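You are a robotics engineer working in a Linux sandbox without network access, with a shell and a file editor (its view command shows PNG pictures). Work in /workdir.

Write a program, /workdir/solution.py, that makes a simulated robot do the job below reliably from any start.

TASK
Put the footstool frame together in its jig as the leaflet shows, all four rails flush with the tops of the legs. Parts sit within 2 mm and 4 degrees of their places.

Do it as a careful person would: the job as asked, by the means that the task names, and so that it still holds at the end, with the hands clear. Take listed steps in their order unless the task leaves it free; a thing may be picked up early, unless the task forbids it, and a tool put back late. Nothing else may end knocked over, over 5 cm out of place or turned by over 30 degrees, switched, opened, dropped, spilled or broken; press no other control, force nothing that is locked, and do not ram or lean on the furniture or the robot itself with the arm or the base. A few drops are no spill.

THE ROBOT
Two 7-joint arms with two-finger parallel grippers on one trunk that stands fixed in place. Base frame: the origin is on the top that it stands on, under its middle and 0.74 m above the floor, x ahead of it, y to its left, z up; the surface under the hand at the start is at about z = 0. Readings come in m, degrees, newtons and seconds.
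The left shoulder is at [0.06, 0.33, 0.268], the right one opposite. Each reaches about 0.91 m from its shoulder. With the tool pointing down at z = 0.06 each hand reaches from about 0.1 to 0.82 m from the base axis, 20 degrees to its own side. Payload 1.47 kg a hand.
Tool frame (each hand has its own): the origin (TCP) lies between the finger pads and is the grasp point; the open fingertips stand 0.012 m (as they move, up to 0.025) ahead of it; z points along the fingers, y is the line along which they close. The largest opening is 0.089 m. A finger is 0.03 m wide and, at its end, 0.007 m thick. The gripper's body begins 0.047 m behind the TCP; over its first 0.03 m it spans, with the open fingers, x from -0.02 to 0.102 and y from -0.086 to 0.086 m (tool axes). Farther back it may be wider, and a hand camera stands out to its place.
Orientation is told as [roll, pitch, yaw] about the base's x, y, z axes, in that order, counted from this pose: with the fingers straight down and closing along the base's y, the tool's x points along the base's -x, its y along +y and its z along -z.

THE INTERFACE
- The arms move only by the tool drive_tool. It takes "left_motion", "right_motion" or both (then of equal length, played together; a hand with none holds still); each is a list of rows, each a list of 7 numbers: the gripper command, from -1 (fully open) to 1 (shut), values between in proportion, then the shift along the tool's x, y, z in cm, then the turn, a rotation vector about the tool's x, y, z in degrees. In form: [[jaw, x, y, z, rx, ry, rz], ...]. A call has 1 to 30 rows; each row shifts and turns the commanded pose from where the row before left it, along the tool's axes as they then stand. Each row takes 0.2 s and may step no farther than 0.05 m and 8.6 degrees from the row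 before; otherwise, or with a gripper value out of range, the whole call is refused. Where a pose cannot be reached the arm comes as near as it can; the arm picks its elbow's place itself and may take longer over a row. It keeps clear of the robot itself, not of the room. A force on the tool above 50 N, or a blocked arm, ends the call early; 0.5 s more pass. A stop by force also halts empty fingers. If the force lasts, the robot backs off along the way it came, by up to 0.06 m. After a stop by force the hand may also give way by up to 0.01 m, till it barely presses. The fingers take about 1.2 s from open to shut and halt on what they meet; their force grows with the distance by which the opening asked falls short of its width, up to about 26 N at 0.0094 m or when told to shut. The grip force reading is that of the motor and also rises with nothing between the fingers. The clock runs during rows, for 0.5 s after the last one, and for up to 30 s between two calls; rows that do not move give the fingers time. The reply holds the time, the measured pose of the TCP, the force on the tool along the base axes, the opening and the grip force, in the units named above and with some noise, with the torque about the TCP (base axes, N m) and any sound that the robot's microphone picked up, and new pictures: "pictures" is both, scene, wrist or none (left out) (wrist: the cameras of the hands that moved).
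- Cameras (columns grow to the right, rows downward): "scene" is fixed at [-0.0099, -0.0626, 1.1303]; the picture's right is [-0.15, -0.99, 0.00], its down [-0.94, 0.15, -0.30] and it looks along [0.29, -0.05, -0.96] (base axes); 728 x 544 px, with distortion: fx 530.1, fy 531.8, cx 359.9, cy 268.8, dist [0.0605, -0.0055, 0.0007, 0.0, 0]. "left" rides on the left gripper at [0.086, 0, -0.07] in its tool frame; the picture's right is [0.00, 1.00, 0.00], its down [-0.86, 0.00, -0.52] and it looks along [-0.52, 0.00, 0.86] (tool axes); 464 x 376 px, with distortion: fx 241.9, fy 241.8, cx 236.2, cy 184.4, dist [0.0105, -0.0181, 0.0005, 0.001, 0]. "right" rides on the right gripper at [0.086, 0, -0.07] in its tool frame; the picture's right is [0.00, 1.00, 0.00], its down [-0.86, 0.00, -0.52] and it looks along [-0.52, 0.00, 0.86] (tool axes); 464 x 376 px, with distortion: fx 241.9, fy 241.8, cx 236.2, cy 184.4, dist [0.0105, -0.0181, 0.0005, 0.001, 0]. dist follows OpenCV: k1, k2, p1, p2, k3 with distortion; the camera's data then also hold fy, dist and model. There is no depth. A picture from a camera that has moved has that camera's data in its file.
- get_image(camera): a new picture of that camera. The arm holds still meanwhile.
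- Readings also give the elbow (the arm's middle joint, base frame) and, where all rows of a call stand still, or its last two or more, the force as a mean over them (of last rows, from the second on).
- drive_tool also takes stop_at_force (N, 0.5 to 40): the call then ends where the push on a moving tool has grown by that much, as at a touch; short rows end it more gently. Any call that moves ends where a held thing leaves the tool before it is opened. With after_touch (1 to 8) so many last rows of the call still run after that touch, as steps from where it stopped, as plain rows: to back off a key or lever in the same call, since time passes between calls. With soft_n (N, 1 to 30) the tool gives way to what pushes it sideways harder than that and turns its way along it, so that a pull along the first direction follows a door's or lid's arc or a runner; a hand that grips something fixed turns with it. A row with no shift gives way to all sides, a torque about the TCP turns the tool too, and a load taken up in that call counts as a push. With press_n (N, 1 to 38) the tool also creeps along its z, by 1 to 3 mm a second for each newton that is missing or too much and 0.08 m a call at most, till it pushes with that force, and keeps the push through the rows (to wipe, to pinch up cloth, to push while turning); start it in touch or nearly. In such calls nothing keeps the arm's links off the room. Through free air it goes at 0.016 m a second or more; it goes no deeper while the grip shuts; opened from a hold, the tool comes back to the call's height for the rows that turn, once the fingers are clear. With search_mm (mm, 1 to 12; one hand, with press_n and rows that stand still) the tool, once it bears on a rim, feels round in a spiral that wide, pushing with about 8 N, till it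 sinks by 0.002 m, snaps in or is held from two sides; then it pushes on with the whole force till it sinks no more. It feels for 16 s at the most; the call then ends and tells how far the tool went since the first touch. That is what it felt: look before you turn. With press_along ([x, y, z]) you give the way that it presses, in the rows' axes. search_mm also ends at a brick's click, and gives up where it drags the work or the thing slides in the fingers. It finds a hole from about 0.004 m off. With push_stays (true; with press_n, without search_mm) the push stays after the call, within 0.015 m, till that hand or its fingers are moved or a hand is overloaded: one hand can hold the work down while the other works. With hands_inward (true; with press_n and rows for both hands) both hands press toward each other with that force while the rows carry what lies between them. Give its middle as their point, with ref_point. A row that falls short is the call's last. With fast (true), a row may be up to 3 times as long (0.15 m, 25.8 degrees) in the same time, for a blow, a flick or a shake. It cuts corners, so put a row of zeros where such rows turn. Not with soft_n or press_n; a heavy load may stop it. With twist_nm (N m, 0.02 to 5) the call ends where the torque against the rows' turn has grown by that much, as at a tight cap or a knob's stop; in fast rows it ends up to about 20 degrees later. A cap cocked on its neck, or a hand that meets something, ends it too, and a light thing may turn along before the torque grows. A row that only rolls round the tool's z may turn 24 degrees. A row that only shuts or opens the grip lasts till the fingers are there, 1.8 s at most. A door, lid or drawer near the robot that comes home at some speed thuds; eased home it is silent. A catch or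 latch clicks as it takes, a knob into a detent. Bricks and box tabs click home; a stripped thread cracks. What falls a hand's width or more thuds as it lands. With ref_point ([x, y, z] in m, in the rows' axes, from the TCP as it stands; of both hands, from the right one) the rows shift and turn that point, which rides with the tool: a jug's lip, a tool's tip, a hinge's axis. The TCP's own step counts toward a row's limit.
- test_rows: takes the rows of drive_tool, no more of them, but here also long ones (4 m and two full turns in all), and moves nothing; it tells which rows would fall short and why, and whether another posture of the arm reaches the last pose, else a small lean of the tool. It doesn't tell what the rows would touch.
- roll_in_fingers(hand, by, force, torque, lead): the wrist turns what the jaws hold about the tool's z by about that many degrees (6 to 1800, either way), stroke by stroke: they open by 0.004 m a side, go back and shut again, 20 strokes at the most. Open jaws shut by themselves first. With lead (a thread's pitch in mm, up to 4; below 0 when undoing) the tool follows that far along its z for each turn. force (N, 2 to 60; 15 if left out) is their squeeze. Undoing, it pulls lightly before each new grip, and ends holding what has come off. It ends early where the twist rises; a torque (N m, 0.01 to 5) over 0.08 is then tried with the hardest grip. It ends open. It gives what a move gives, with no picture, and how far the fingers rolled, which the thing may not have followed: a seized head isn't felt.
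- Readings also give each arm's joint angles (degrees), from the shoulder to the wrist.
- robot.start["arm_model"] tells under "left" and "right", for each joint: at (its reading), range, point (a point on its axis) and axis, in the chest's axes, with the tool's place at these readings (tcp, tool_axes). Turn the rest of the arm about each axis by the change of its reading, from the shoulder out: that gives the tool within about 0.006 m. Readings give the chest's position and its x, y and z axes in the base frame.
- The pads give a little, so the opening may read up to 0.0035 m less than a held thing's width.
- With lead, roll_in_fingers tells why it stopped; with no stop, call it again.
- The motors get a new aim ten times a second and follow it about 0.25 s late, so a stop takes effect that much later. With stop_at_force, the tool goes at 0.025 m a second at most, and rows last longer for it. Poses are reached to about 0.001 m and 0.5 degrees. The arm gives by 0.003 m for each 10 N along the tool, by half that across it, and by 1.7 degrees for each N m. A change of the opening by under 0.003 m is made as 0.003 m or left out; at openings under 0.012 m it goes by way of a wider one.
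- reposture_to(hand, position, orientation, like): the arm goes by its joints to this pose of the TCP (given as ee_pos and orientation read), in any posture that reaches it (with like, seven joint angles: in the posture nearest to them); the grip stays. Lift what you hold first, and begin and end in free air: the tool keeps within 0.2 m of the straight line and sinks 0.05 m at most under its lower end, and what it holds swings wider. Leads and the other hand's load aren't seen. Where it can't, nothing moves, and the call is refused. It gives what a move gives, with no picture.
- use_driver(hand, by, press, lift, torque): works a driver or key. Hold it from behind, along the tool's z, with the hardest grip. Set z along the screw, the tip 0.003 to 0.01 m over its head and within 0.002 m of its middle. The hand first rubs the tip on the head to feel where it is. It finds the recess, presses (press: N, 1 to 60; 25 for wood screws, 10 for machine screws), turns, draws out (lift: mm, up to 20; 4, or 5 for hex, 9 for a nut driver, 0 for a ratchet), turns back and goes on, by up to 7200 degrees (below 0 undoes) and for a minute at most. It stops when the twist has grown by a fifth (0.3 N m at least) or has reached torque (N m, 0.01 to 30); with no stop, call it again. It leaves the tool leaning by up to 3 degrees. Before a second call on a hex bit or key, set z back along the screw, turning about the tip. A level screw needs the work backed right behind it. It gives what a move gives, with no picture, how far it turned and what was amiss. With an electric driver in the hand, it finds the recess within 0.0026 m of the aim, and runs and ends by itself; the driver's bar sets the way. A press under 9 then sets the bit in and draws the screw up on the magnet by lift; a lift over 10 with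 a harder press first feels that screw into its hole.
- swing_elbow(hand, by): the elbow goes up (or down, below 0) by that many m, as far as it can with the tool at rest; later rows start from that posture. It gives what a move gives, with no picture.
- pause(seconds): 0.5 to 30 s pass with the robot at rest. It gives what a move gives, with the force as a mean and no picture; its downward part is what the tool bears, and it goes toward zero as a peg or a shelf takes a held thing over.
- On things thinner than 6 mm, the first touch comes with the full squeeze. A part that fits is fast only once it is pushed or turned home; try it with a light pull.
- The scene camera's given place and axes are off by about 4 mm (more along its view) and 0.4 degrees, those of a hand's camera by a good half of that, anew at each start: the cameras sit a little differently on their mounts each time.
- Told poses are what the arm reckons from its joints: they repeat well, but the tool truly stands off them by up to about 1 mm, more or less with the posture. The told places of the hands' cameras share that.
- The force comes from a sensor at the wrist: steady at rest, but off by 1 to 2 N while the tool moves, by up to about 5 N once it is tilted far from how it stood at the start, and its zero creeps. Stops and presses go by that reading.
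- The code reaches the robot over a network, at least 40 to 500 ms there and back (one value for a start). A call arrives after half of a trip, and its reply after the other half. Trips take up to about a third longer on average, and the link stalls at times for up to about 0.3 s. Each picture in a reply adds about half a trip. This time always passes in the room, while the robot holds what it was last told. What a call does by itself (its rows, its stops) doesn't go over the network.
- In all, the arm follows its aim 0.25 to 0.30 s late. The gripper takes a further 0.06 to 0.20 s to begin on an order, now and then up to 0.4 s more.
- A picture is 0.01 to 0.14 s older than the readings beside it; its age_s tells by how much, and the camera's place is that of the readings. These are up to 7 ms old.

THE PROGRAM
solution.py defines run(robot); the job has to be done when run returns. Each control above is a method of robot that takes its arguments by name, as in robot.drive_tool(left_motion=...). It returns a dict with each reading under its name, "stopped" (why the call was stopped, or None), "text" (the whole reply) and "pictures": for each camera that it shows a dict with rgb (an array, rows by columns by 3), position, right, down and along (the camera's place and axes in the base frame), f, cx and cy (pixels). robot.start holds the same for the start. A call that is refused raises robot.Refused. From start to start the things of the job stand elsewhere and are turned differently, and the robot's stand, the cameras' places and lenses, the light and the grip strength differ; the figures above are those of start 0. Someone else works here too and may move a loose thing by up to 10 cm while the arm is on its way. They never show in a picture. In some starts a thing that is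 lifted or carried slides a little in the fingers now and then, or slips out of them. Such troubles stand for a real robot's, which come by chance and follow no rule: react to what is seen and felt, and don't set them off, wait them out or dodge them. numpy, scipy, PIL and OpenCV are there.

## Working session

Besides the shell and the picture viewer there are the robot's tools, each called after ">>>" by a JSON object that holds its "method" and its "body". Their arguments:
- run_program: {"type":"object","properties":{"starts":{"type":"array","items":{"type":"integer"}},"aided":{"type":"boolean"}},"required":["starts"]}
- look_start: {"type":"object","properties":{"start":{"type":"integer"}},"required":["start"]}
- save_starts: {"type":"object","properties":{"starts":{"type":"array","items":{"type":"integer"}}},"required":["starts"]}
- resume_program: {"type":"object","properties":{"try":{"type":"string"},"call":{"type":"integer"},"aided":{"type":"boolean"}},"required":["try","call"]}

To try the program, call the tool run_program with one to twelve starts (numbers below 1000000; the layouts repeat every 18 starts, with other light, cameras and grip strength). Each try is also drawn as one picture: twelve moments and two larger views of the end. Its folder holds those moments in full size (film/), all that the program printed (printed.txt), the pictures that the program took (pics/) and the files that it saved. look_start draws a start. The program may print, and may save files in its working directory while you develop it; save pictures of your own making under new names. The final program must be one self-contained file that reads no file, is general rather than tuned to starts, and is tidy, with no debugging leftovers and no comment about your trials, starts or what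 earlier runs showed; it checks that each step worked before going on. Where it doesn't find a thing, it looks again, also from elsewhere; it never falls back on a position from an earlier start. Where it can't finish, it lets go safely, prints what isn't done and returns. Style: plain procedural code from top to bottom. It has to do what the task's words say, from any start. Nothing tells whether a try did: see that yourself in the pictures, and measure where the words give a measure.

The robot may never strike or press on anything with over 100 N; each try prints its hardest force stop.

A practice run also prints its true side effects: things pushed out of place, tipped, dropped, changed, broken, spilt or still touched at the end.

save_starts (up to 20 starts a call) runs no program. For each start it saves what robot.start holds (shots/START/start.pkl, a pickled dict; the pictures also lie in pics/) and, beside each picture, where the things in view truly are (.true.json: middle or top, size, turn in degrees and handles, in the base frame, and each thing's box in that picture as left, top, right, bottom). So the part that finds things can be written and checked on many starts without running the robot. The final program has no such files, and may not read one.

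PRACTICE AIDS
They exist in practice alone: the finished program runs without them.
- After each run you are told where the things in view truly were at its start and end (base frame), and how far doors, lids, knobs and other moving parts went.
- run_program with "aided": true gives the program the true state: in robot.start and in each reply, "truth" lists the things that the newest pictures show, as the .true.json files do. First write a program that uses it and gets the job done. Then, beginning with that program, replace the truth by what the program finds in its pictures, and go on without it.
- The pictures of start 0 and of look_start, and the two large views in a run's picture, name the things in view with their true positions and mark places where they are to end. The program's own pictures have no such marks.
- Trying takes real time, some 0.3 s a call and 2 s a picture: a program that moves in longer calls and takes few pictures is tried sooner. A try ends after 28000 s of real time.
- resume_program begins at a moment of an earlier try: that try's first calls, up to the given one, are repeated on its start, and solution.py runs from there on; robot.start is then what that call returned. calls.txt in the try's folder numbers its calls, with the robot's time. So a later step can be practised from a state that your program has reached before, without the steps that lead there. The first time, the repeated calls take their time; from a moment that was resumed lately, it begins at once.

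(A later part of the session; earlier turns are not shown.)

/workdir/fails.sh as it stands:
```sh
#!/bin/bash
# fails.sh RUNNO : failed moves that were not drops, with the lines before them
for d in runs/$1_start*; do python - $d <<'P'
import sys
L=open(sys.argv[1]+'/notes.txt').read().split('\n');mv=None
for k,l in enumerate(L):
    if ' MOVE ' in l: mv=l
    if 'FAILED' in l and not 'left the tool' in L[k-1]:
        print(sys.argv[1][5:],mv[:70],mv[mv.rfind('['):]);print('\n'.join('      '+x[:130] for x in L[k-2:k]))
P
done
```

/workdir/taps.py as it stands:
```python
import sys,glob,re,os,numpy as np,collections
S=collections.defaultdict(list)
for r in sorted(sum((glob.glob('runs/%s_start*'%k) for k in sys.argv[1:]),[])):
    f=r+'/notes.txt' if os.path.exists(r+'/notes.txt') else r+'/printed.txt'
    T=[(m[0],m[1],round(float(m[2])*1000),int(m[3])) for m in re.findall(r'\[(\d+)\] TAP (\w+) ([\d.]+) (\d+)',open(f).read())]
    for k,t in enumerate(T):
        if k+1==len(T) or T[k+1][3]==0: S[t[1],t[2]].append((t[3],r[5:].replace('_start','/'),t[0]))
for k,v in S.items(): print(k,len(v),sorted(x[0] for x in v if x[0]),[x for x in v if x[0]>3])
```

>>> {"method": "run_program", "body": {"starts": [324,325,326,327,328,329,330,331,332,333,334,335]}}

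```text
start 324: the program ran to its end; ended at 2517 s after 1549 calls; force stops 0; side effects: none; picture: runs/027_start324/film.png
truly, at the start (base frame, m): slotted leg middle [0.321, 0.193, 0.075], turned 25.0 degrees; slotted leg middle [0.153, 0.176, 0.075], turned -66.0 degrees; slotted leg middle [0.362, 0.371, 0.075], turned 124.0 degrees; slotted leg middle [0.237, 0.368, 0.075], turned -40.0 degrees; long oak rail middle [0.287, -0.263, 0.018], turned -2.0 degrees; short walnut rail middle [0.395, -0.315, 0.018], turned 171.0 degrees; long oak rail middle [0.36, -0.545, 0.018], turned 179.0 degrees; short walnut rail middle [0.249, -0.406, 0.018], turned -167.0 degrees; footstool leaflet middle [0.62, -0.015, 0.133], turned -86.0 degrees
truly, at the end (base frame, m): slotted leg middle [0.405, -0.155, 0.087], turned 0.0 degrees; slotted leg middle [0.255, -0.155, 0.087], turned -90.0 degrees; slotted leg middle [0.405, 0.055, 0.087], turned 90.0 degrees; slotted leg middle [0.255, 0.055, 0.087], turned 180.0 degrees; long oak rail middle [0.405, -0.05, 0.144], turned 90.0 degrees; short walnut rail middle [0.33, 0.055, 0.144], turned -180.0 degrees; long oak rail middle [0.255, -0.05, 0.144], turned -90.0 degrees; short walnut rail middle [0.33, -0.154, 0.144], turned 180.0 degrees
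The frame is together in its jig.
{'MOVE': 16, 'FAILED': 0, 'DROPPED': 0, 'PRESS': 1, 'TAP': 41, 'CAP': 0} 3936

start 325: the program ran to its end; ended at 753 s after 535 calls; force stops 0; side effects: none; picture: runs/027_start325/film.png
truly, at the start (base frame, m): slotted leg middle [0.237, 0.264, 0.075], turned 79.0 degrees; slotted leg middle [0.346, 0.295, 0.075], turned -44.0 degrees; slotted leg middle [0.171, 0.297, 0.075], turned 35.0 degrees; slotted leg middle [0.344, 0.223, 0.075], turned 42.0 degrees; long oak rail middle [0.291, -0.182, 0.018], turned -3.0 degrees; short walnut rail middle [0.203, -0.464, 0.018], turned 28.0 degrees; long oak rail middle [0.47, -0.278, 0.018], turned 171.0 degrees; short walnut rail middle [0.288, -0.344, 0.018], turned 3.0 degrees; footstool leaflet middle [0.585, 0.058, 0.133], turned -86.0 degrees
truly, at the end (base frame, m): slotted leg middle [0.405, 0.105, 0.087], turned 90.0 degrees; slotted leg middle [0.405, -0.105, 0.087], turned -180.0 degrees; slotted leg middle [0.255, 0.105, 0.087], turned 0.0 degrees; slotted leg middle [0.255, -0.105, 0.087], turned 0.0 degrees; long oak rail middle [0.405, 0.0, 0.144], turned 90.0 degrees; short walnut rail middle [0.33, -0.105, 0.144], turned 0.0 degrees; long oak rail middle [0.255, 0.0, 0.144], turned -90.0 degrees; short walnut rail middle [0.33, 0.105, 0.144], turned 0.0 degrees
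The frame is together in its jig.
{'MOVE': 8, 'FAILED': 0, 'DROPPED': 0, 'PRESS': 0, 'TAP': 19, 'CAP': 0} 1558

start 326: the program ran to its end; ended at 932 s after 607 calls; force stops 0; side effects: none; picture: runs/027_start326/film.png
truly, at the start (base frame, m): slotted leg middle [0.454, 0.193, 0.075], turned 87.0 degrees; slotted leg middle [0.255, 0.067, 0.075], turned -137.0 degrees; slotted leg middle [0.15, -0.077, 0.075], turned -45.0 degrees; slotted leg middle [0.09, 0.079, 0.075], turned 49.0 degrees; long oak rail middle [0.333, -0.342, 0.018], turned 0.0 degrees; short walnut rail middle [0.363, -0.473, 0.018], turned 7.0 degrees; long oak rail middle [0.338, -0.409, 0.018], turned -4.0 degrees; short walnut rail middle [0.352, -0.644, 0.018], turned 137.0 degrees; footstool leaflet middle [0.632, -0.036, 0.133], turned -91.0 degrees
truly, at the end (base frame, m): slotted leg middle [0.405, -0.045, 0.087], turned 0.0 degrees; slotted leg middle [0.405, -0.255, 0.087], turned 180.0 degrees; slotted leg middle [0.255, -0.255, 0.087], turned -90.0 degrees; slotted leg middle [0.255, -0.045, 0.087], turned -90.0 degrees; long oak rail middle [0.405, -0.15, 0.144], turned 90.0 degrees; short walnut rail middle [0.33, -0.045, 0.144], turned 0.0 degrees; long oak rail middle [0.255, -0.15, 0.144], turned 90.0 degrees; short walnut rail middle [0.331, -0.254, 0.144], turned -180.0 degrees
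The frame is together in its jig.
{'MOVE': 8, 'FAILED': 0, 'DROPPED': 0, 'PRESS': 0, 'TAP': 36, 'CAP': 0} 1934

start 327: the program ran to its end; ended at 780 s after 567 calls; force stops 0; side effects: none; picture: runs/027_start327/film.png
truly, at the start (base frame, m): slotted leg middle [0.282, 0.062, 0.075], turned 32.0 degrees; slotted leg middle [0.405, 0.143, 0.075], turned 174.0 degrees; slotted leg middle [0.277, 0.217, 0.075], turned 91.0 degrees; slotted leg middle [0.106, 0.178, 0.075], turned -56.0 degrees; long oak rail middle [0.351, -0.374, 0.018], turned -5.0 degrees; short walnut rail middle [0.253, -0.451, 0.018], turned -7.0 degrees; long oak rail middle [0.318, -0.318, 0.018], turned -4.0 degrees; short walnut rail middle [0.501, -0.507, 0.018], turned 56.0 degrees; footstool leaflet middle [0.622, -0.135, 0.133], turned -86.0 degrees
truly, at the end (base frame, m): slotted leg middle [0.405, -0.255, 0.087], turned 0.0 degrees; slotted leg middle [0.255, -0.255, 0.087], turned 90.0 degrees; slotted leg middle [0.405, -0.045, 0.087], turned 0.0 degrees; slotted leg middle [0.255, -0.045, 0.087], turned -90.0 degrees; long oak rail middle [0.405, -0.149, 0.144], turned 90.0 degrees; short walnut rail middle [0.33, -0.045, 0.144], turned 0.0 degrees; long oak rail middle [0.255, -0.15, 0.144], turned 90.0 degrees; short walnut rail middle [0.33, -0.254, 0.144], turned 0.0 degrees
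The frame is together in its jig.
{'MOVE': 9, 'FAILED': 0, 'DROPPED': 0, 'PRESS': 0, 'TAP': 18, 'CAP': 0} 1578

start 328: the program ran to its end; ended at 784 s after 537 calls; force stops 0; side effects: none; picture: runs/027_start328/film.png
truly, at the start (base frame, m): slotted leg middle [0.244, 0.303, 0.075], turned 46.0 degrees; slotted leg middle [0.186, 0.087, 0.075], turned -78.0 degrees; slotted leg middle [0.147, -0.063, 0.075], turned -47.0 degrees; slotted leg middle [0.419, 0.18, 0.075], turned -180.0 degrees; long oak rail middle [0.379, -0.235, 0.018], turned 1.0 degrees; short walnut rail middle [0.325, -0.295, 0.018], turned -170.0 degrees; long oak rail middle [0.217, -0.5, 0.018], turned 2.0 degrees; short walnut rail middle [0.327, -0.399, 0.018], turned 5.0 degrees; footstool leaflet middle [0.598, 0.028, 0.133], turned -89.0 degrees
truly, at the end (base frame, m): slotted leg middle [0.255, 0.055, 0.087], turned 0.0 degrees; slotted leg middle [0.405, -0.155, 0.087], turned -180.0 degrees; slotted leg middle [0.255, -0.155, 0.087], turned -90.0 degrees; slotted leg middle [0.405, 0.055, 0.087], turned 180.0 degrees; long oak rail middle [0.255, -0.05, 0.144], turned 90.0 degrees; short walnut rail middle [0.33, 0.055, 0.144], turned -180.0 degrees; long oak rail middle [0.405, -0.05, 0.144], turned 90.0 degrees; short walnut rail middle [0.33, -0.155, 0.144], turned 0.0 degrees
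The frame is together in its jig.
{'MOVE': 8, 'FAILED': 0, 'DROPPED': 0, 'PRESS': 0, 'TAP': 18, 'CAP': 0} 1668

start 329: the program ran to its end; ended at 1048 s after 584 calls; force stops 0; side effects: none; picture: runs/027_start329/film.png
truly, at the start (base frame, m): slotted leg middle [0.139, -0.029, 0.075], turned 173.0 degrees; slotted leg middle [0.319, 0.142, 0.075], turned 172.0 degrees; slotted leg middle [0.392, 0.214, 0.075], turned -175.0 degrees; slotted leg middle [0.413, 0.074, 0.075], turned -152.0 degrees; long oak rail middle [0.201, -0.217, 0.018], turned 89.0 degrees; short walnut rail middle [0.154, -0.552, 0.018], turned -83.0 degrees; long oak rail middle [0.383, -0.333, 0.018], turned -4.0 degrees; short walnut rail middle [0.372, -0.481, 0.018], turned -65.0 degrees; footstool leaflet middle [0.604, -0.088, 0.133], turned -87.0 degrees
truly, at the end (base frame, m): slotted leg middle [0.255, -0.255, 0.087], turned 90.0 degrees; slotted leg middle [0.255, -0.045, 0.087], turned -180.0 degrees; slotted leg middle [0.405, -0.045, 0.087], turned -180.0 degrees; slotted leg middle [0.405, -0.255, 0.087], turned -180.0 degrees; long oak rail middle [0.255, -0.15, 0.144], turned -90.0 degrees; short walnut rail middle [0.33, -0.255, 0.144], turned 0.0 degrees; long oak rail middle [0.405, -0.15, 0.144], turned 90.0 degrees; short walnut rail middle [0.33, -0.045, 0.144], turned 0.0 degrees
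The frame is together in its jig.
{'MOVE': 12, 'FAILED': 2, 'DROPPED': 0, 'PRESS': 0, 'TAP': 12, 'CAP': 0} 1834

start 330: the program ran to its end; ended at 1269 s after 674 calls; force stops 0; side effects: none; picture: runs/027_start330/film.png
truly, at the start (base frame, m): slotted leg middle [0.361, 0.348, 0.075], turned -176.0 degrees; slotted leg middle [0.499, 0.4, 0.075], turned -136.0 degrees; slotted leg middle [0.301, 0.223, 0.075], turned 82.0 degrees; slotted leg middle [0.084, 0.15, 0.075], turned 39.0 degrees; long oak rail middle [0.349, -0.181, 0.018], turned -172.0 degrees; short walnut rail middle [0.227, -0.25, 0.018], turned -3.0 degrees; long oak rail middle [0.336, -0.437, 0.018], turned -6.0 degrees; short walnut rail middle [0.304, -0.328, 0.018], turned 7.0 degrees; footstool leaflet middle [0.614, -0.028, 0.133], turned -93.0 degrees
truly, at the end (base frame, m): slotted leg middle [0.405, -0.055, 0.087], turned 90.0 degrees; slotted leg middle [0.405, 0.155, 0.087], turned -180.0 degrees; slotted leg middle [0.255, -0.055, 0.087], turned 90.0 degrees; slotted leg middle [0.255, 0.155, 0.087], turned 0.0 degrees; long oak rail middle [0.255, 0.05, 0.144], turned -90.0 degrees; short walnut rail middle [0.33, 0.155, 0.144], turned 0.0 degrees; long oak rail middle [0.405, 0.05, 0.144], turned 90.0 degrees; short walnut rail middle [0.33, -0.055, 0.144], turned 0.0 degrees
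The frame is together in its jig.
{'MOVE': 9, 'FAILED': 1, 'DROPPED': 0, 'PRESS': 0, 'TAP': 24, 'CAP': 0} 2354

start 331: the program ran to its end; ended at 756 s after 496 calls; force stops 0; side effects: none; picture: runs/027_start331/film.png
truly, at the start (base frame, m): slotted leg middle [0.124, 0.169, 0.075], turned 92.0 degrees; slotted leg middle [0.262, 0.271, 0.075], turned -152.0 degrees; slotted leg middle [0.403, 0.309, 0.075], turned -122.0 degrees; long oak rail middle [0.277, -0.156, 0.018], turned 178.0 degrees; short walnut rail middle [0.316, -0.263, 0.018], turned 3.0 degrees; long oak rail middle [0.234, -0.211, 0.018], turned -7.0 degrees; short walnut rail middle [0.334, -0.328, 0.018], turned 11.0 degrees; footstool leaflet middle [0.624, -0.006, 0.133], turned -92.0 degrees
truly, at the end (base frame, m): slotted leg middle [0.255, -0.055, 0.087], turned 90.0 degrees; slotted leg middle [0.405, 0.155, 0.087], turned -90.0 degrees; slotted leg middle [0.405, -0.055, 0.087], turned 180.0 degrees; slotted leg middle [0.255, 0.155, 0.087], turned 90.0 degrees; long oak rail middle [0.405, 0.05, 0.144], turned 90.0 degrees; short walnut rail middle [0.33, 0.155, 0.144], turned 0.0 degrees; long oak rail middle [0.255, 0.05, 0.144], turned -90.0 degrees; short walnut rail middle [0.33, -0.055, 0.144], turned 0.0 degrees
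The frame is together in its jig.
{'MOVE': 8, 'FAILED': 0, 'DROPPED': 0, 'PRESS': 0, 'TAP': 13, 'CAP': 0} 1552

start 332: the program ran to its end; ended at 812 s after 531 calls; force stops 0; side effects: none; picture: runs/027_start332/film.png
truly, at the start (base frame, m): slotted leg middle [0.112, 0.142, 0.075], turned -134.0 degrees; slotted leg middle [0.554, 0.216, 0.075], turned -171.0 degrees; slotted leg middle [0.147, 0.214, 0.075], turned -128.0 degrees; slotted leg middle [0.34, 0.188, 0.075], turned 102.0 degrees; long oak rail middle [0.155, -0.051, 0.018], turned 82.0 degrees; short walnut rail middle [0.313, -0.513, 0.018], turned -177.0 degrees; long oak rail middle [0.304, -0.301, 0.018], turned 162.0 degrees; short walnut rail middle [0.164, -0.416, 0.018], turned 12.0 degrees; footstool leaflet middle [0.583, -0.057, 0.133], turned -100.0 degrees
truly, at the end (base frame, m): slotted leg middle [0.255, -0.155, 0.087], turned 90.0 degrees; slotted leg middle [0.405, 0.055, 0.087], turned -180.0 degrees; slotted leg middle [0.255, 0.055, 0.087], turned -180.0 degrees; slotted leg middle [0.405, -0.155, 0.087], turned 0.0 degrees; long oak rail middle [0.255, -0.05, 0.144], turned 90.0 degrees; short walnut rail middle [0.33, 0.055, 0.144], turned -180.0 degrees; long oak rail middle [0.405, -0.049, 0.144], turned -90.0 degrees; short walnut rail middle [0.331, -0.155, 0.144], turned 0.0 degrees
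The frame is together in its jig.
{'MOVE': 9, 'FAILED': 0, 'DROPPED': 0, 'PRESS': 0, 'TAP': 12, 'CAP': 0} 1642

start 333: the program ran to its end; ended at 728 s after 507 calls; force stops 0; side effects: none; picture: runs/027_start333/film.png
truly, at the start (base frame, m): slotted leg middle [0.292, 0.153, 0.075], turned -100.0 degrees; slotted leg middle [0.181, 0.076, 0.075], turned 113.0 degrees; slotted leg middle [0.356, 0.122, 0.075], turned -96.0 degrees; slotted leg middle [0.427, 0.231, 0.075], turned 79.0 degrees; long oak rail middle [0.362, -0.292, 0.018], turned -1.0 degrees; short walnut rail middle [0.324, -0.401, 0.018], turned -172.0 degrees; long oak rail middle [0.394, -0.343, 0.018], turned 5.0 degrees; short walnut rail middle [0.281, -0.541, 0.018], turned 158.0 degrees; footstool leaflet middle [0.578, -0.018, 0.133], turned -94.0 degrees
truly, at the end (base frame, m): slotted leg middle [0.255, 0.005, 0.087], turned -90.0 degrees; slotted leg middle [0.405, -0.205, 0.087], turned 0.0 degrees; slotted leg middle [0.255, -0.205, 0.087], turned -180.0 degrees; slotted leg middle [0.405, 0.005, 0.087], turned 90.0 degrees; long oak rail middle [0.405, -0.099, 0.144], turned 90.0 degrees; short walnut rail middle [0.331, 0.006, 0.144], turned 180.0 degrees; long oak rail middle [0.255, -0.1, 0.144], turned 90.0 degrees; short walnut rail middle [0.33, -0.205, 0.144], turned -180.0 degrees
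The frame is together in its jig.
{'MOVE': 8, 'FAILED': 0, 'DROPPED': 0, 'PRESS': 0, 'TAP': 13, 'CAP': 0} 1504

start 334: the program ran to its end; ended at 720 s after 502 calls; force stops 0; side effects: none; picture: runs/027_start334/film.png
truly, at the start (base frame, m): slotted leg middle [0.353, 0.473, 0.075], turned 59.0 degrees; slotted leg middle [0.276, 0.384, 0.075], turned 125.0 degrees; slotted leg middle [0.404, 0.404, 0.075], turned -99.0 degrees; slotted leg middle [0.225, 0.228, 0.075], turned -63.0 degrees; long oak rail middle [0.422, -0.185, 0.018], turned -176.0 degrees; short walnut rail middle [0.226, -0.249, 0.018], turned 2.0 degrees; long oak rail middle [0.28, -0.13, 0.018], turned 179.0 degrees; short walnut rail middle [0.319, -0.34, 0.018], turned 152.0 degrees; footstool leaflet middle [0.574, 0.143, 0.133], turned -82.0 degrees
truly, at the end (base frame, m): slotted leg middle [0.405, 0.155, 0.087], turned 0.0 degrees; slotted leg middle [0.255, 0.155, 0.087], turned 0.0 degrees; slotted leg middle [0.405, -0.055, 0.087], turned -90.0 degrees; slotted leg middle [0.255, -0.055, 0.087], turned -90.0 degrees; long oak rail middle [0.256, 0.05, 0.144], turned -90.0 degrees; short walnut rail middle [0.331, 0.155, 0.144], turned 0.0 degrees; long oak rail middle [0.406, 0.05, 0.144], turned -90.0 degrees; short walnut rail middle [0.331, -0.055, 0.144], turned -180.0 degrees
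The frame is together in its jig.
{'MOVE': 8, 'FAILED': 0, 'DROPPED': 0, 'PRESS': 0, 'TAP': 14, 'CAP': 0} 1516

start 335: the program ran to its end; ended at 754 s after 494 calls; force stops 0; side effects: none; picture: runs/027_start335/film.png
truly, at the start (base frame, m): slotted leg middle [0.25, 0.228, 0.075], turned 95.0 degrees; slotted leg middle [0.34, 0.191, 0.075], turned -4.0 degrees; slotted leg middle [0.461, 0.116, 0.075], turned 168.0 degrees; slotted leg middle [0.296, 0.054, 0.075], turned -69.0 degrees; long oak rail middle [0.312, -0.361, 0.018], turned 0.0 degrees; short walnut rail middle [0.351, -0.458, 0.018], turned -2.0 degrees; long oak rail middle [0.316, -0.427, 0.018], turned 0.0 degrees; short walnut rail middle [0.173, -0.603, 0.018], turned 114.0 degrees; footstool leaflet middle [0.599, -0.173, 0.133], turned -93.0 degrees
truly, at the end (base frame, m): slotted leg middle [0.255, -0.045, 0.087], turned 90.0 degrees; slotted leg middle [0.405, -0.045, 0.087], turned -90.0 degrees; slotted leg middle [0.255, -0.255, 0.087], turned 90.0 degrees; slotted leg middle [0.405, -0.255, 0.087], turned -90.0 degrees; long oak rail middle [0.405, -0.15, 0.144], turned 90.0 degrees; short walnut rail middle [0.33, -0.045, 0.144], turned 0.0 degrees; long oak rail middle [0.255, -0.149, 0.144], turned 90.0 degrees; short walnut rail middle [0.33, -0.255, 0.144], turned 180.0 degrees
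The frame is together in its jig.
{'MOVE': 8, 'FAILED': 0, 'DROPPED': 0, 'PRESS': 0, 'TAP': 13, 'CAP': 0} 1614
```

```bash
cd /workdir; ls; ls runs | tail -30; grep -E "MOVE|PRESS|proud|home" runs/027_start324/notes.txt | head -80
```

```text
build.sh
check.py
d1.py
d2.py
d3.py
d4.py
data.py
ed.py
f1.py
fails.sh
final.sh
g1.py
g2.py
g3.py
g4.py
g5.py
g6.py
g7.py
g8.py
gd.py
gd2.py
gd3.py
h1.py
h2.py
h3.py
h4.py
kin.py
kin0.py
lib.py
lib0.py
m1.py
mkres.py
mkres2.py
mont.py
mv.py
mv2.py
n.sh
p1.py
p2.py
pics
r1.py
r2.py
r3.py
r4.py
replay.py
runs
s1.py
s2.py
s3.py
s4.py
scenes.py
shots
solution.py
src
src_bak_022
start0
study.py
t1.py
taps.py
taps2.py
taps3.py
tmp
tr.py
tu.py
tv.py
v1.py
v2.py
v3.py
v4.py
v5.py
v6.py
023_start307
023_start308
023_start309
023_start310
023_start311
025_start311
026_start312
026_start313
026_start314
026_start315
026_start316
026_start317
026_start318
026_start319
026_start320
026_start321
026_start322
026_start323
027_start324
027_start325
027_start326
027_start327
027_start328
027_start329
027_start330
027_start331
027_start332
027_start333
027_start334
027_start335
[99] MOVE right leg (321.8 192.9 75.7 | -0.01 -0.01 24.65) (0.0 0.0 50.0 | 180.00 0.00 -0.00) 3.6 0.06 []
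[190] home? leg 0.1 [-0.  0. -0.]
[190] proud leg -0.1
[190] MOVE left leg (153.0 175.7 75.5 | 0.04 -0.02 23.96) (0.0 0.0 53.1 | -180.00 15.00 -90.00) 4.2 0.06 []
[266] home? leg 0.8 [-0.68  0.   -0.  ]
[266] proud leg -0.3
[266] MOVE left leg (363.4 372.0 76.1 | -0.03 -0.01 33.98) (0.0 0.0 50.0 | 180.00 0.00 -0.00) 4.9 0.06 []
[331] home? leg 0.2 [-0.01  0.   -0.  ]
[331] proud leg -0.1
[331] MOVE left leg (238.1 368.1 75.8 | -0.01 0.03 49.83) (0.0 0.0 53.1 | 180.00 15.00 -0.00) 8.1 0.06 []
[394] home? leg 0.4 [-0.35  0.   -0.  ]
[394] proud leg -0.2
[394] MOVE right long (287.0 -263.3 18.4 | -0.03 -0.05 -2.37) (40.0 -0.0 12.9 | 180.00 0.00 -0.00) 6.4 0.023 []
[475] proud long 0.2
[475] home? long 0.7 [0.   0.14 0.  ]
[475] proud long 0.2
[475] MOVE right long (359.7 -544.9 17.9 | -0.02 -0.01 -0.75) (40.0 -0.0 12.9 | 180.00 0.00 -0.00) 9.7 0.032 []
[551] proud long 0.4
[551] home? long 0.2 [-0.   -0.01 -0.  ]
[551] proud long 0.4
[551] MOVE right short (393.6 -315.9 18.5 | -0.00 0.00 171.34) (-28.0 0.0 12.9 | 180.00 0.00 180.00) 5.7 0.032 []
[748] proud short 0.3
[748] home? short 0.5 [-0.02  0.   -0.  ]
[748] proud short 0.3
[748] MOVE right short (245.7 -406.6 17.3 | -0.01 0.02 12.29) (28.0 -0.0 15.9 | 180.00 15.00 -0.00) 10.3 0.032 []
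[854] PRESS
[880] home? short 1.0 [-0.49  0.   -0.  ]
[880] proud short 0.3
[970] home? leg 2.3 [ 1.49 -0.    0.  ]
[970] proud leg 1.9
[970] home? leg 1.5 [ 1.48 -0.    0.  ]
[970] proud leg -0.0
[970] home? leg 2.1 [ 1.42 -0.    0.  ]
[970] proud leg 1.6
[1072] home? leg 2.4 [ 1.88 -0.    0.  ]
[1072] proud leg 1.7
[1072] MOVE left short (333.7 55.1 157.1 | 0.84 -4.99 179.81) (0.0 0.0 12.9 | 180.00 0.00 180.00) 2.3 0.032 ['spot']
[1236] home? leg 1.7 [ 1.28 -0.    0.  ]
[1236] proud leg 1.3
[1236] home? leg 1.7 [ 1.45 -0.    0.  ]
[1236] proud leg 1.0
[1348] home? leg 1.6 [ 0.96 -0.    0.  ]
[1348] proud leg 1.6
[1348] home? leg 1.5 [ 1.2 -0.   0. ]
[1348] proud leg 1.0
[1348] MOVE right short (332.5 -154.6 156.7 | 0.59 -5.10 179.88) (0.0 0.0 12.9 | 180.00 0.00 180.00) 2.1 0.032 ['spot']
[1512] home? leg 0.9 [-0.24  0.   -0.  ]
[1512] proud leg 0.8
[1512] home? leg 1.2 [-0.84  0.   -0.  ]
[1512] proud leg 0.8
[1512] home? leg 1.1 [-0.37  0.   -0.  ]
[1512] proud leg 1.0
[1616] home? leg 1.3 [-0.35  0.   -0.  ]
[1616] proud leg 1.0
[1616] home? leg 1.3 [-0.92  0.   -0.  ]
[1616] proud leg 0.6
[1616] home? leg 1.2 [-0.54  0.   -0.  ]
[1616] proud leg 1.1
[1616] MOVE right long (405.0 -51.0 145.2 | -0.08 0.03 89.89) (0.0 0.0 12.9 | 180.00 0.00 -0.00) 2.4 0.032 ['spot']
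[1782] home? leg 1.1 [-0.3  0.  -0. ]
[1782] proud leg 1.0
[1782] home? leg 1.2 [-0.89  0.   -0.  ]
[1782] proud leg 0.8
[1782] home? leg 1.4 [-0.58  0.   -0.  ]
[1782] proud leg 1.2
[1891] home? leg 1.3 [-0.3  0.  -0. ]
[1891] proud leg 1.0
[1891] home? leg 1.2 [-0.83  0.   -0.  ]
[1891] proud leg 0.6
[1891] home? leg 1.3 [-0.61  0.   -0.  ]
[1891] proud leg 1.2
[1891] MOVE left long (254.6 -44.7 144.8 | 0.06 -0.00 89.92) (0.0 0.0 12.9 | 180.00 0.00 180.00) 2.2 0.032 ['spot']
[2058] home? leg 1.0 [-0.06  0.   -0.  ]
[2058] proud leg 0.8
[2058] home? leg 1.0 [-0.73  0.   -0.  ]
[2058] proud leg 0.5
[2058] home? leg 1.1 [-0.38  0.   -0.  ]
[2058] proud leg 1.1
[2058] home? leg 0.7 [-0.44  0.   -0.  ]
[2058] proud leg 0.4
```

```bash
cd /workdir; python taps.py 027; python taps.py 026; ./fails.sh 027; cat n.sh; wc -l src/*
```

```text
('leg', 14) 48 [1, 1, 1, 1, 1, 2, 2, 9, 11] [(11, '027/326', '420'), (9, '027/326', '554')]
('long', 36) 26 [] []
('short', 36) 26 [3] []
('short', 18) 26 [1, 2, 3, 3, 4, 10] [(4, '027/327', '606'), (10, '027/330', '1025')]
('short', 12) 26 [1, 1, 1, 1, 1, 1, 1, 2, 3, 14] [(14, '027/324', '732')]
('leg', 14) 48 [1, 1, 1, 2, 2, 3, 3, 4, 4] [(4, '026/318', '367'), (4, '026/321', '360')]
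('long', 36) 26 [1] []
('short', 36) 25 [] []
('short', 18) 25 [1, 1, 1, 3] []
('short', 12) 25 [1, 1, 1, 1, 4, 17] [(17, '026/316', '961'), (4, '026/319', '988')]
027_start329 [183] MOVE right long (202.9 -217.7 17.3 | -0.01 -0.01 -91.16) (117.0  ['spot']
      [196] elbow [ 12.3 -49.3  40.9 156.4  -6.   93.8 126.1] [ 50.4 -36.8   7.1 154.8 -19.8 100.1 149. ] [0.0004 0.1176]
      [198] out of reach right right hand would fall short: row 1 (row 1: the arm would meet the robot's body; short by 0.014 m and 0.0 
027_start329 [198] MOVE right long (202.9 -217.7 17.3 | -0.01 -0.01 -91.16) (117.0  ['spot']
      [198] MOVE right long (202.9 -217.7 17.3 | -0.01 -0.01 -91.16) (117.0 -0.0 16.2 | 180.00 -45.00 -0.00) 15.4 0.032 ['spot']
      [207] out of reach right right hand would fall short: row 1 (row 1: the arm would meet the robot's body; short by 0.014 m and 0.0 
027_start330 [115] MOVE right leg (301.2 223.3 75.7 | 0.01 0.02 81.46) (0.0 0.0 50. []
      [188] grip (-0.8 -0.1 0.7 | 0.01 0.62 -0.01) 0.49 local (-0.8 -0.1 0.7 | 0.01 0.62 -0.01) 0.49
      [192] grip (-1.0 -0.2 0.7 | 0.01 0.60 -0.01) 0.46 local (-1.0 -0.2 0.7 | 0.01 0.60 -0.01) 0.46
#!/bin/bash
# n.sh run a b [exclude]
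awk -F'[][]' -v a=$2 -v b=$3 '$2>=a && $2<=b' runs/$1/notes.txt | grep -v -E "${4:-remeasure leg|hub|elbow|not arrived|locate|lower }" | sed -e 's/ local.*//' | cut -c1-${W:-135}
    20 src/0_dev.py
   193 src/1_base.py
   431 src/2_arm.py
   491 src/3_vision.py
   312 src/4_plan.py
   578 src/5_task.py
     6 src/6_dev.py
    18 src/t_survey.py
  2049 total
```

```bash
cd /workdir; ./n.sh 027_start324 551 1240 | head -150; cat runs/027_start324/printed.txt | tail -30
```

```text
[551] remeasure long (75.1 -0.2 144.0 | 0.01 0.04 89.92) 0.85 106
[551] proud long 0.4
[551] home? long 0.2 [-0.   -0.01 -0.  ]
[551] proud long 0.4
[551] MOVE right short (393.6 -315.9 18.5 | -0.00 0.00 171.34) (-28.0 0.0 12.9 | 180.00 0.00 180.00) 5.7 0.032 []
[562] recheck short (-0.8 -0.9 0.0 | -0.01 0.00 -0.69) 0.82 36
[562] recheck short (1.0 -0.5 -0.0 | 0.00 0.01 0.09) 0.87 103
[569] recheck short (-0.1 0.4 0.1 | 0.01 0.02 0.10) 0.78 84
[572] gripped 0.012 22.6 (-27.9 1.1 12.9 | -179.93 -0.10 179.86) [-0.1  0.1 -0.2]
[583] grip (-0.6 0.1 1.0 | -0.01 -0.08 0.06) 0.8
[586] grip (-0.7 0.1 1.5 | -0.00 0.39 0.07) 0.78
[586] remeasure long (75.0 -0.6 144.0 | 0.06 0.05 90.02) 0.67 81
[586] line up (-0.8 -0.4 64.7 | -0.08 0.47 -0.35) target (-0.2 104.7 144.0 | 0.02 -0.02 179.89)
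[590] grip (-0.0 0.0 0.0 | 0.00 -0.13 0.02) 0.73
[590] remeasure long (74.9 -0.3 144.0 | 0.07 0.05 90.07) 0.5 70
[590] line up (-0.7 -0.4 42.9 | -0.03 0.35 0.19) target (-0.3 104.6 144.0 | 0.02 -0.02 179.85)
[592]    there (0.3 0.5 0.2 | -0.13 -0.15 0.19)
[596] TAP short 0.036 0 0.6 [ 0. -0.]
[597] grip (0.1 -0.0 1.0 | 0.00 0.77 -0.00) 0.72
[597] line up (-0.2 0.7 30.7 | -0.13 -0.14 0.13) target (-0.3 104.7 144.0 | 0.02 -0.02 179.91)
[600]    there (0.0 0.5 0.1 | -0.03 0.15 0.03)
[602] TAP short 0.018 0 0.8 [2.5  0.12]
[605] grip (0.1 -0.0 0.8 | 0.00 0.34 0.00) 0.73
[605] line up (0.5 -0.0 22.9 | 0.06 -2.15 0.04) target (-0.3 104.7 144.0 | 0.02 -0.02 179.91)
[608]    there (-0.5 0.0 -0.3 | -0.04 0.14 0.04)
[610] TAP short 0.018 1 1.5 [2.2  0.12]
[612] grip (-0.0 0.0 0.9 | -0.00 0.51 0.01) 0.77
[612] line up (0.1 0.5 23.2 | -0.05 -2.16 0.03) target (-0.3 104.7 144.0 | 0.02 -0.02 179.91)
[615]    there (-0.1 0.4 0.2 | -0.05 -0.37 0.03)
[618] TAP short 0.018 2 -1.0 [-0.1   0.06]
[619] grip (-0.1 -0.0 0.7 | 0.00 0.24 0.00) 0.76
[619] line up (0.7 -0.4 17.0 | -0.05 -2.57 0.03) target (-0.3 104.7 144.0 | 0.02 -0.02 179.91)
[622]    there (0.5 -0.2 -0.1 | 0.05 0.22 0.03)
[624] TAP short 0.011999999999999999 0 1.1 [ 3.5  -0.31]
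[626] grip (0.1 0.0 0.1 | 0.00 -0.42 -0.03) 0.72
[626] line up (0.1 -0.4 17.1 | 0.04 -2.08 0.05) target (-0.3 104.7 144.0 | 0.02 -0.02 179.91)
[629]    there (0.5 -0.5 -0.3 | 0.04 0.21 0.05)
[632] TAP short 0.011999999999999999 1 1.3 [ 3.1  -0.25]
[634] grip (0.3 -0.0 -0.7 | -0.00 -1.38 0.00) 0.84
[634] line up (0.3 0.1 18.5 | 0.04 -3.46 0.04) target (-0.3 104.7 144.0 | 0.02 -0.02 179.91)
[637]    there (-0.2 -0.3 0.3 | -0.16 0.13 -0.05)
[639] TAP short 0.011999999999999999 2 1.2 [ 3.8  -0.33]
[642] grip (0.4 -0.1 0.5 | 0.00 -0.75 -0.03) 0.76
[642] line up (-0.2 -0.9 17.6 | -0.06 -2.17 -0.04) target (-0.3 104.7 144.0 | 0.02 -0.02 179.91)
[644]    there (-0.1 -0.1 -0.2 | -0.16 0.02 -0.04)
[647] TAP short 0.011999999999999999 3 1.2 [ 3.4  -0.29]
[649] grip (0.2 0.0 1.2 | -0.00 -0.50 -0.01) 0.74
[649] line up (0.7 0.3 15.9 | -0.15 -2.67 -0.03) target (-0.3 104.7 144.0 | 0.02 -0.02 179.91)
[652]    there (0.4 0.1 -0.1 | -0.05 0.12 0.07)
[654] TAP short 0.011999999999999999 4 0.3 [ 2.9  -0.27]
[657] grip (0.1 0.0 -0.5 | 0.00 -0.52 -0.00) 0.73
[657] line up (0.1 0.4 16.6 | -0.05 -2.17 -0.03) target (-0.3 104.7 144.0 | 0.02 -0.02 179.91)
[660]    there (-0.2 -0.1 -0.1 | 0.04 0.22 -0.04)
[662] TAP short 0.011999999999999999 5 0.3 [ 2.9  -0.21]
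[665] grip (0.1 -0.0 0.0 | 0.00 -0.06 -0.00) 0.72
[665] line up (0.3 -0.2 16.6 | 0.04 -2.17 -0.04) target (-0.3 104.7 144.0 | 0.02 -0.02 179.91)
[667]    there (-0.2 -0.2 0.1 | -0.05 0.22 0.07)
[670] TAP short 0.011999999999999999 6 0.3 [ 2.8  -0.25]
[672] grip (-0.0 0.0 -0.2 | 0.00 -0.36 0.01) 0.75
[672] line up (0.5 0.8 16.6 | -0.06 -2.18 -0.04) target (-0.3 104.7 144.0 | 0.02 -0.02 179.91)
[675]    there (-0.3 -0.1 -0.1 | -0.06 0.21 -0.04)
[677] TAP short 0.011999999999999999 7 4.9 [0.1  0.07]
[680] grip (-0.3 -0.0 -1.2 | 0.00 0.15 -0.00) 0.77
[680] line up (-0.3 -0.8 18.5 | -0.06 -1.94 -0.04) target (-0.3 104.7 144.0 | 0.02 -0.02 179.91)
[682]    there (0.2 0.1 0.9 | 0.34 -0.25 0.05)
[685] TAP short 0.011999999999999999 8 1.6 [ 3.2  -0.27]
[687] grip (0.0 0.0 0.3 | 0.00 0.52 -0.02) 0.8
[687] line up (1.3 0.1 18.1 | 0.34 -2.52 -0.03) target (-0.3 104.7 144.0 | 0.02 -0.02 179.91)
[690]    there (0.8 -0.5 0.8 | -0.18 -0.03 -0.32)
[692] TAP short 0.011999999999999999 9 0.6 [ 3.7 -0.3]
[695] grip (0.2 -0.0 0.3 | 0.00 -0.34 -0.02) 0.7
[695] line up (-0.9 0.7 17.7 | 0.03 -2.23 -0.22) target (-0.3 104.7 144.0 | 0.02 -0.02 179.91)
[698]    there (-0.1 -0.1 -1.2 | 0.12 0.07 -0.32)
[700] TAP short 0.011999999999999999 10 1.4 [ 3.9 -0.3]
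[703] grip (0.2 -0.0 1.1 | 0.00 0.04 -0.02) 0.75
[703] line up (-0.2 -1.3 15.9 | 0.13 -2.13 -0.21) target (-0.3 104.7 144.0 | 0.02 -0.02 179.91)
[706]    there (-0.0 -0.4 -0.9 | 0.02 0.16 -0.21)
[708] TAP short 0.011999999999999999 11 0.8 [ 3.6  -0.22]
[711] grip (0.1 0.0 0.7 | -0.00 -0.56 -0.00) 0.71
[711] line up (0.3 0.9 15.6 | 0.03 -2.15 -0.20) target (-0.3 104.7 144.0 | 0.02 -0.02 179.91)
[714]    there (0.8 -0.1 -1.1 | 0.13 0.14 0.20)
[716] TAP short 0.011999999999999999 12 1.4 [ 4.8  -0.26]
[719] grip (0.7 0.1 0.6 | 0.00 -1.42 -0.00) 0.74
[719] line up (-1.0 -0.7 15.9 | 0.12 -3.46 0.30) target (-0.3 104.7 144.0 | 0.02 -0.02 179.91)
[722]    there (-0.5 0.1 0.3 | -0.18 0.23 -0.09)
[724] TAP short 0.011999999999999999 13 1.1 [ 3.   -0.19]
[726] grip (0.0 0.0 -0.2 | -0.00 -0.31 0.01) 0.76
[726] line up (1.0 -0.2 17.3 | -0.17 -2.16 -0.10) target (-0.3 104.7 144.0 | 0.02 -0.02 179.91)
[729]    there (0.2 -0.8 0.2 | -0.17 0.13 0.00)
[732] TAP short 0.011999999999999999 14 1.0 [ 2.5  -0.19]
[733] grip (0.1 -0.1 -1.1 | -0.00 -0.43 0.00) 0.65
[733] line up (-0.4 0.5 12.9 | -0.18 -2.58 -0.02) target (-0.3 104.7 144.0 | 0.02 -0.02 179.91)
[736]    there (-0.0 -0.1 2.9 | 0.23 -0.08 0.06)
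[748] remeasure long (74.8 -0.4 143.9 | 0.08 0.07 90.06) 0.58 90
[748] remeasure short (-0.3 104.6 144.0 | 0.02 -0.02 179.79) 0.68 58
[748] proud short 0.3
[748] home? short 0.5 [-0.02  0.   -0.  ]
[748] proud short 0.3
[748] MOVE right short (245.7 -406.6 17.3 | -0.01 0.02 12.29) (28.0 -0.0 15.9 | 180.00 15.00 -0.00) 10.3 0.032 []
[758] recheck short (0.9 -0.9 0.0 | 0.00 0.01 0.25) 0.83 116
[766] recheck short (-0.2 -0.7 0.3 | 0.01 -0.04 0.15) 0.58 117
[769] gripped 0.012 22.5 (-21.4 0.6 21.1 | 179.90 14.97 0.18) [-0.8  0.   0.4]
[779] grip (0.2 0.1 -1.1 | -0.00 0.11 -0.02) 0.63
[781] grip (0.2 -0.0 -0.6 | -0.01 0.10 -0.01) 0.71
[781] remeasure long (74.8 -0.0 143.9 | 0.09 0.05 90.24) 0.51 70
[781] line up (0.8 -1.4 66.1 | -0.06 -0.06 0.31) target (-0.5 -105.2 144.0 | -0.02 0.02 0.08)
[786] grip (0.1 0.0 0.5 | 0.00 0.31 -0.01) 0.7
[786] remeasure long (74.7 0.4 144.0 | 0.09 0.05 90.20) 0.42 59
[786] line up (-0.4 0.5 41.8 | -0.08 0.04 -0.20) target (-0.5 -105.2 144.0 | -0.02 0.02 0.05)
[789]    there (0.0 0.4 0.1 | -0.08 0.04 -0.20)
[792] TAP short 0.036 0 1.3 [ 3.7  -0.31]
[795] grip (0.2 -0.1 -0.1 | -0.00 -0.24 -0.01) 0.73
[795] remeasure long (74.8 0.3 143.9 | 0.09 0.05 90.26) 0.43 58
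[795] line up (0.2 0.7 38.4 | -0.05 0.08 -0.21) target (-0.5 -105.2 144.0 | -0.02 0.02 0.05)
[797]    there (0.3 0.4 -0.3 | -0.05 -0.02 0.29)
[800] TAP short 0.036 1 1.7 [ 3.1  -0.25]
[803] grip (0.0 0.0 -0.0 | -0.00 -0.21 0.01) 0.63
[803] remeasure long (74.8 0.2 143.9 | 0.09 0.04 90.18) 0.36 58
[803] line up (0.1 0.1 37.9 | -0.03 -0.01 0.27) target (-0.5 -105.2 144.0 | -0.02 0.02 0.05)
[806]    there (0.1 0.8 0.4 | 0.07 -0.01 -0.26)
[809] TAP short 0.036 2 1.1 [ 3.7  -0.29]
[812] grip (0.1 -0.0 0.2 | -0.00 -0.34 -0.02) 0.68
[812] remeasure long (74.9 -0.1 143.9 | 0.09 0.06 90.19) 0.45 58
[812] line up (-0.4 -0.3 38.0 | 0.01 -0.09 -0.22) target (-0.6 -105.2 144.0 | -0.02 0.02 0.05)
[815]    there (0.2 0.1 -0.5 | 0.01 -0.09 -0.22)
[818] TAP short 0.036 3 -0.1 [-0.1  -0.01]
[819] grip (0.1 -0.0 0.6 | -0.00 -0.25 -0.03) 0.73
[819] line up (0.4 0.1 29.5 | 0.01 -0.19 -0.10) target (-0.4 -105.1 144.0 | -0.02 0.02 0.05)
[822]    there (1.0 -0.2 0.1 | 0.01 -0.29 -0.10)
[825] TAP short 0.018 0 0.8 [ 0.2  -0.01]
[826] grip (0.2 -0.0 0.2 | -0.00 -0.30 -0.04) 0.76
[826] line up (0.2 0.0 18.2 | 0.01 2.01 0.01) target (-0.4 -105.1 144.0 | -0.02 0.02 0.05)
[829]    there (-0.3 0.0 0.0 | 0.01 -0.38 0.01)
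[831] TAP short 0.011999999999999999 0 1.2 [ 2.7  -0.21]
[833] grip (0.2 0.0 -0.2 | 0.00 -0.42 -0.02) 0.71
[833] line up (-0.2 -0.3 17.9 | 0.01 1.92 -0.09) target (-0.4 -105.1 144.0 | -0.02 0.02 0.05)
[836]    there (0.1 -0.1 0.2 | 0.11 0.23 -0.01)
[838] TAP short 0.011999999999999999 1 1.1 [ 1.3  -0.07]
[840] grip (0.3 -0.0 0.0 | -0.00 -0.37 -0.03) 0.74
[840] line up (-0.1 0.0 12.9 | 0.11 2.53 -0.00) target (-0.4 -105.1 144.0 | -0.02 0.02 0.05)
[843]    there (0.1 -0.3 4.6 | 0.11 0.23 0.09)
[854] remeasure long (74.5 -0.5 144.0 | 0.10 0.05 90.16) 0.58 84
[854] remeasure short (-0.5 -105.0 144.0 | -0.02 0.02 -0.09) 0.51 74
[854] PRESS
[880] remeasure long (74.4 -0.7 144.0 | 0.12 0.04 90.26) 0.43 81
[880] remeasure short (-1.0 -105.1 144.1 | -0.03 0.01 -0.19) 0.66 74
[880] home? short 1.0 [-0.49  0.   -0.  ]
[880] proud short 0.3
[928] reposture left [  3.2 -39.8 -18.5 116.7 -12.2 101.3  16.3]
[970] remeasure long (-72.5 4.7 143.9 | 0.19 0.06 90.00) 0.67 1002
The frame is together in its jig.
{'MOVE': 16, 'FAILED': 0, 'DROPPED': 0, 'PRESS': 1, 'TAP': 41, 'CAP': 0} 3936
```

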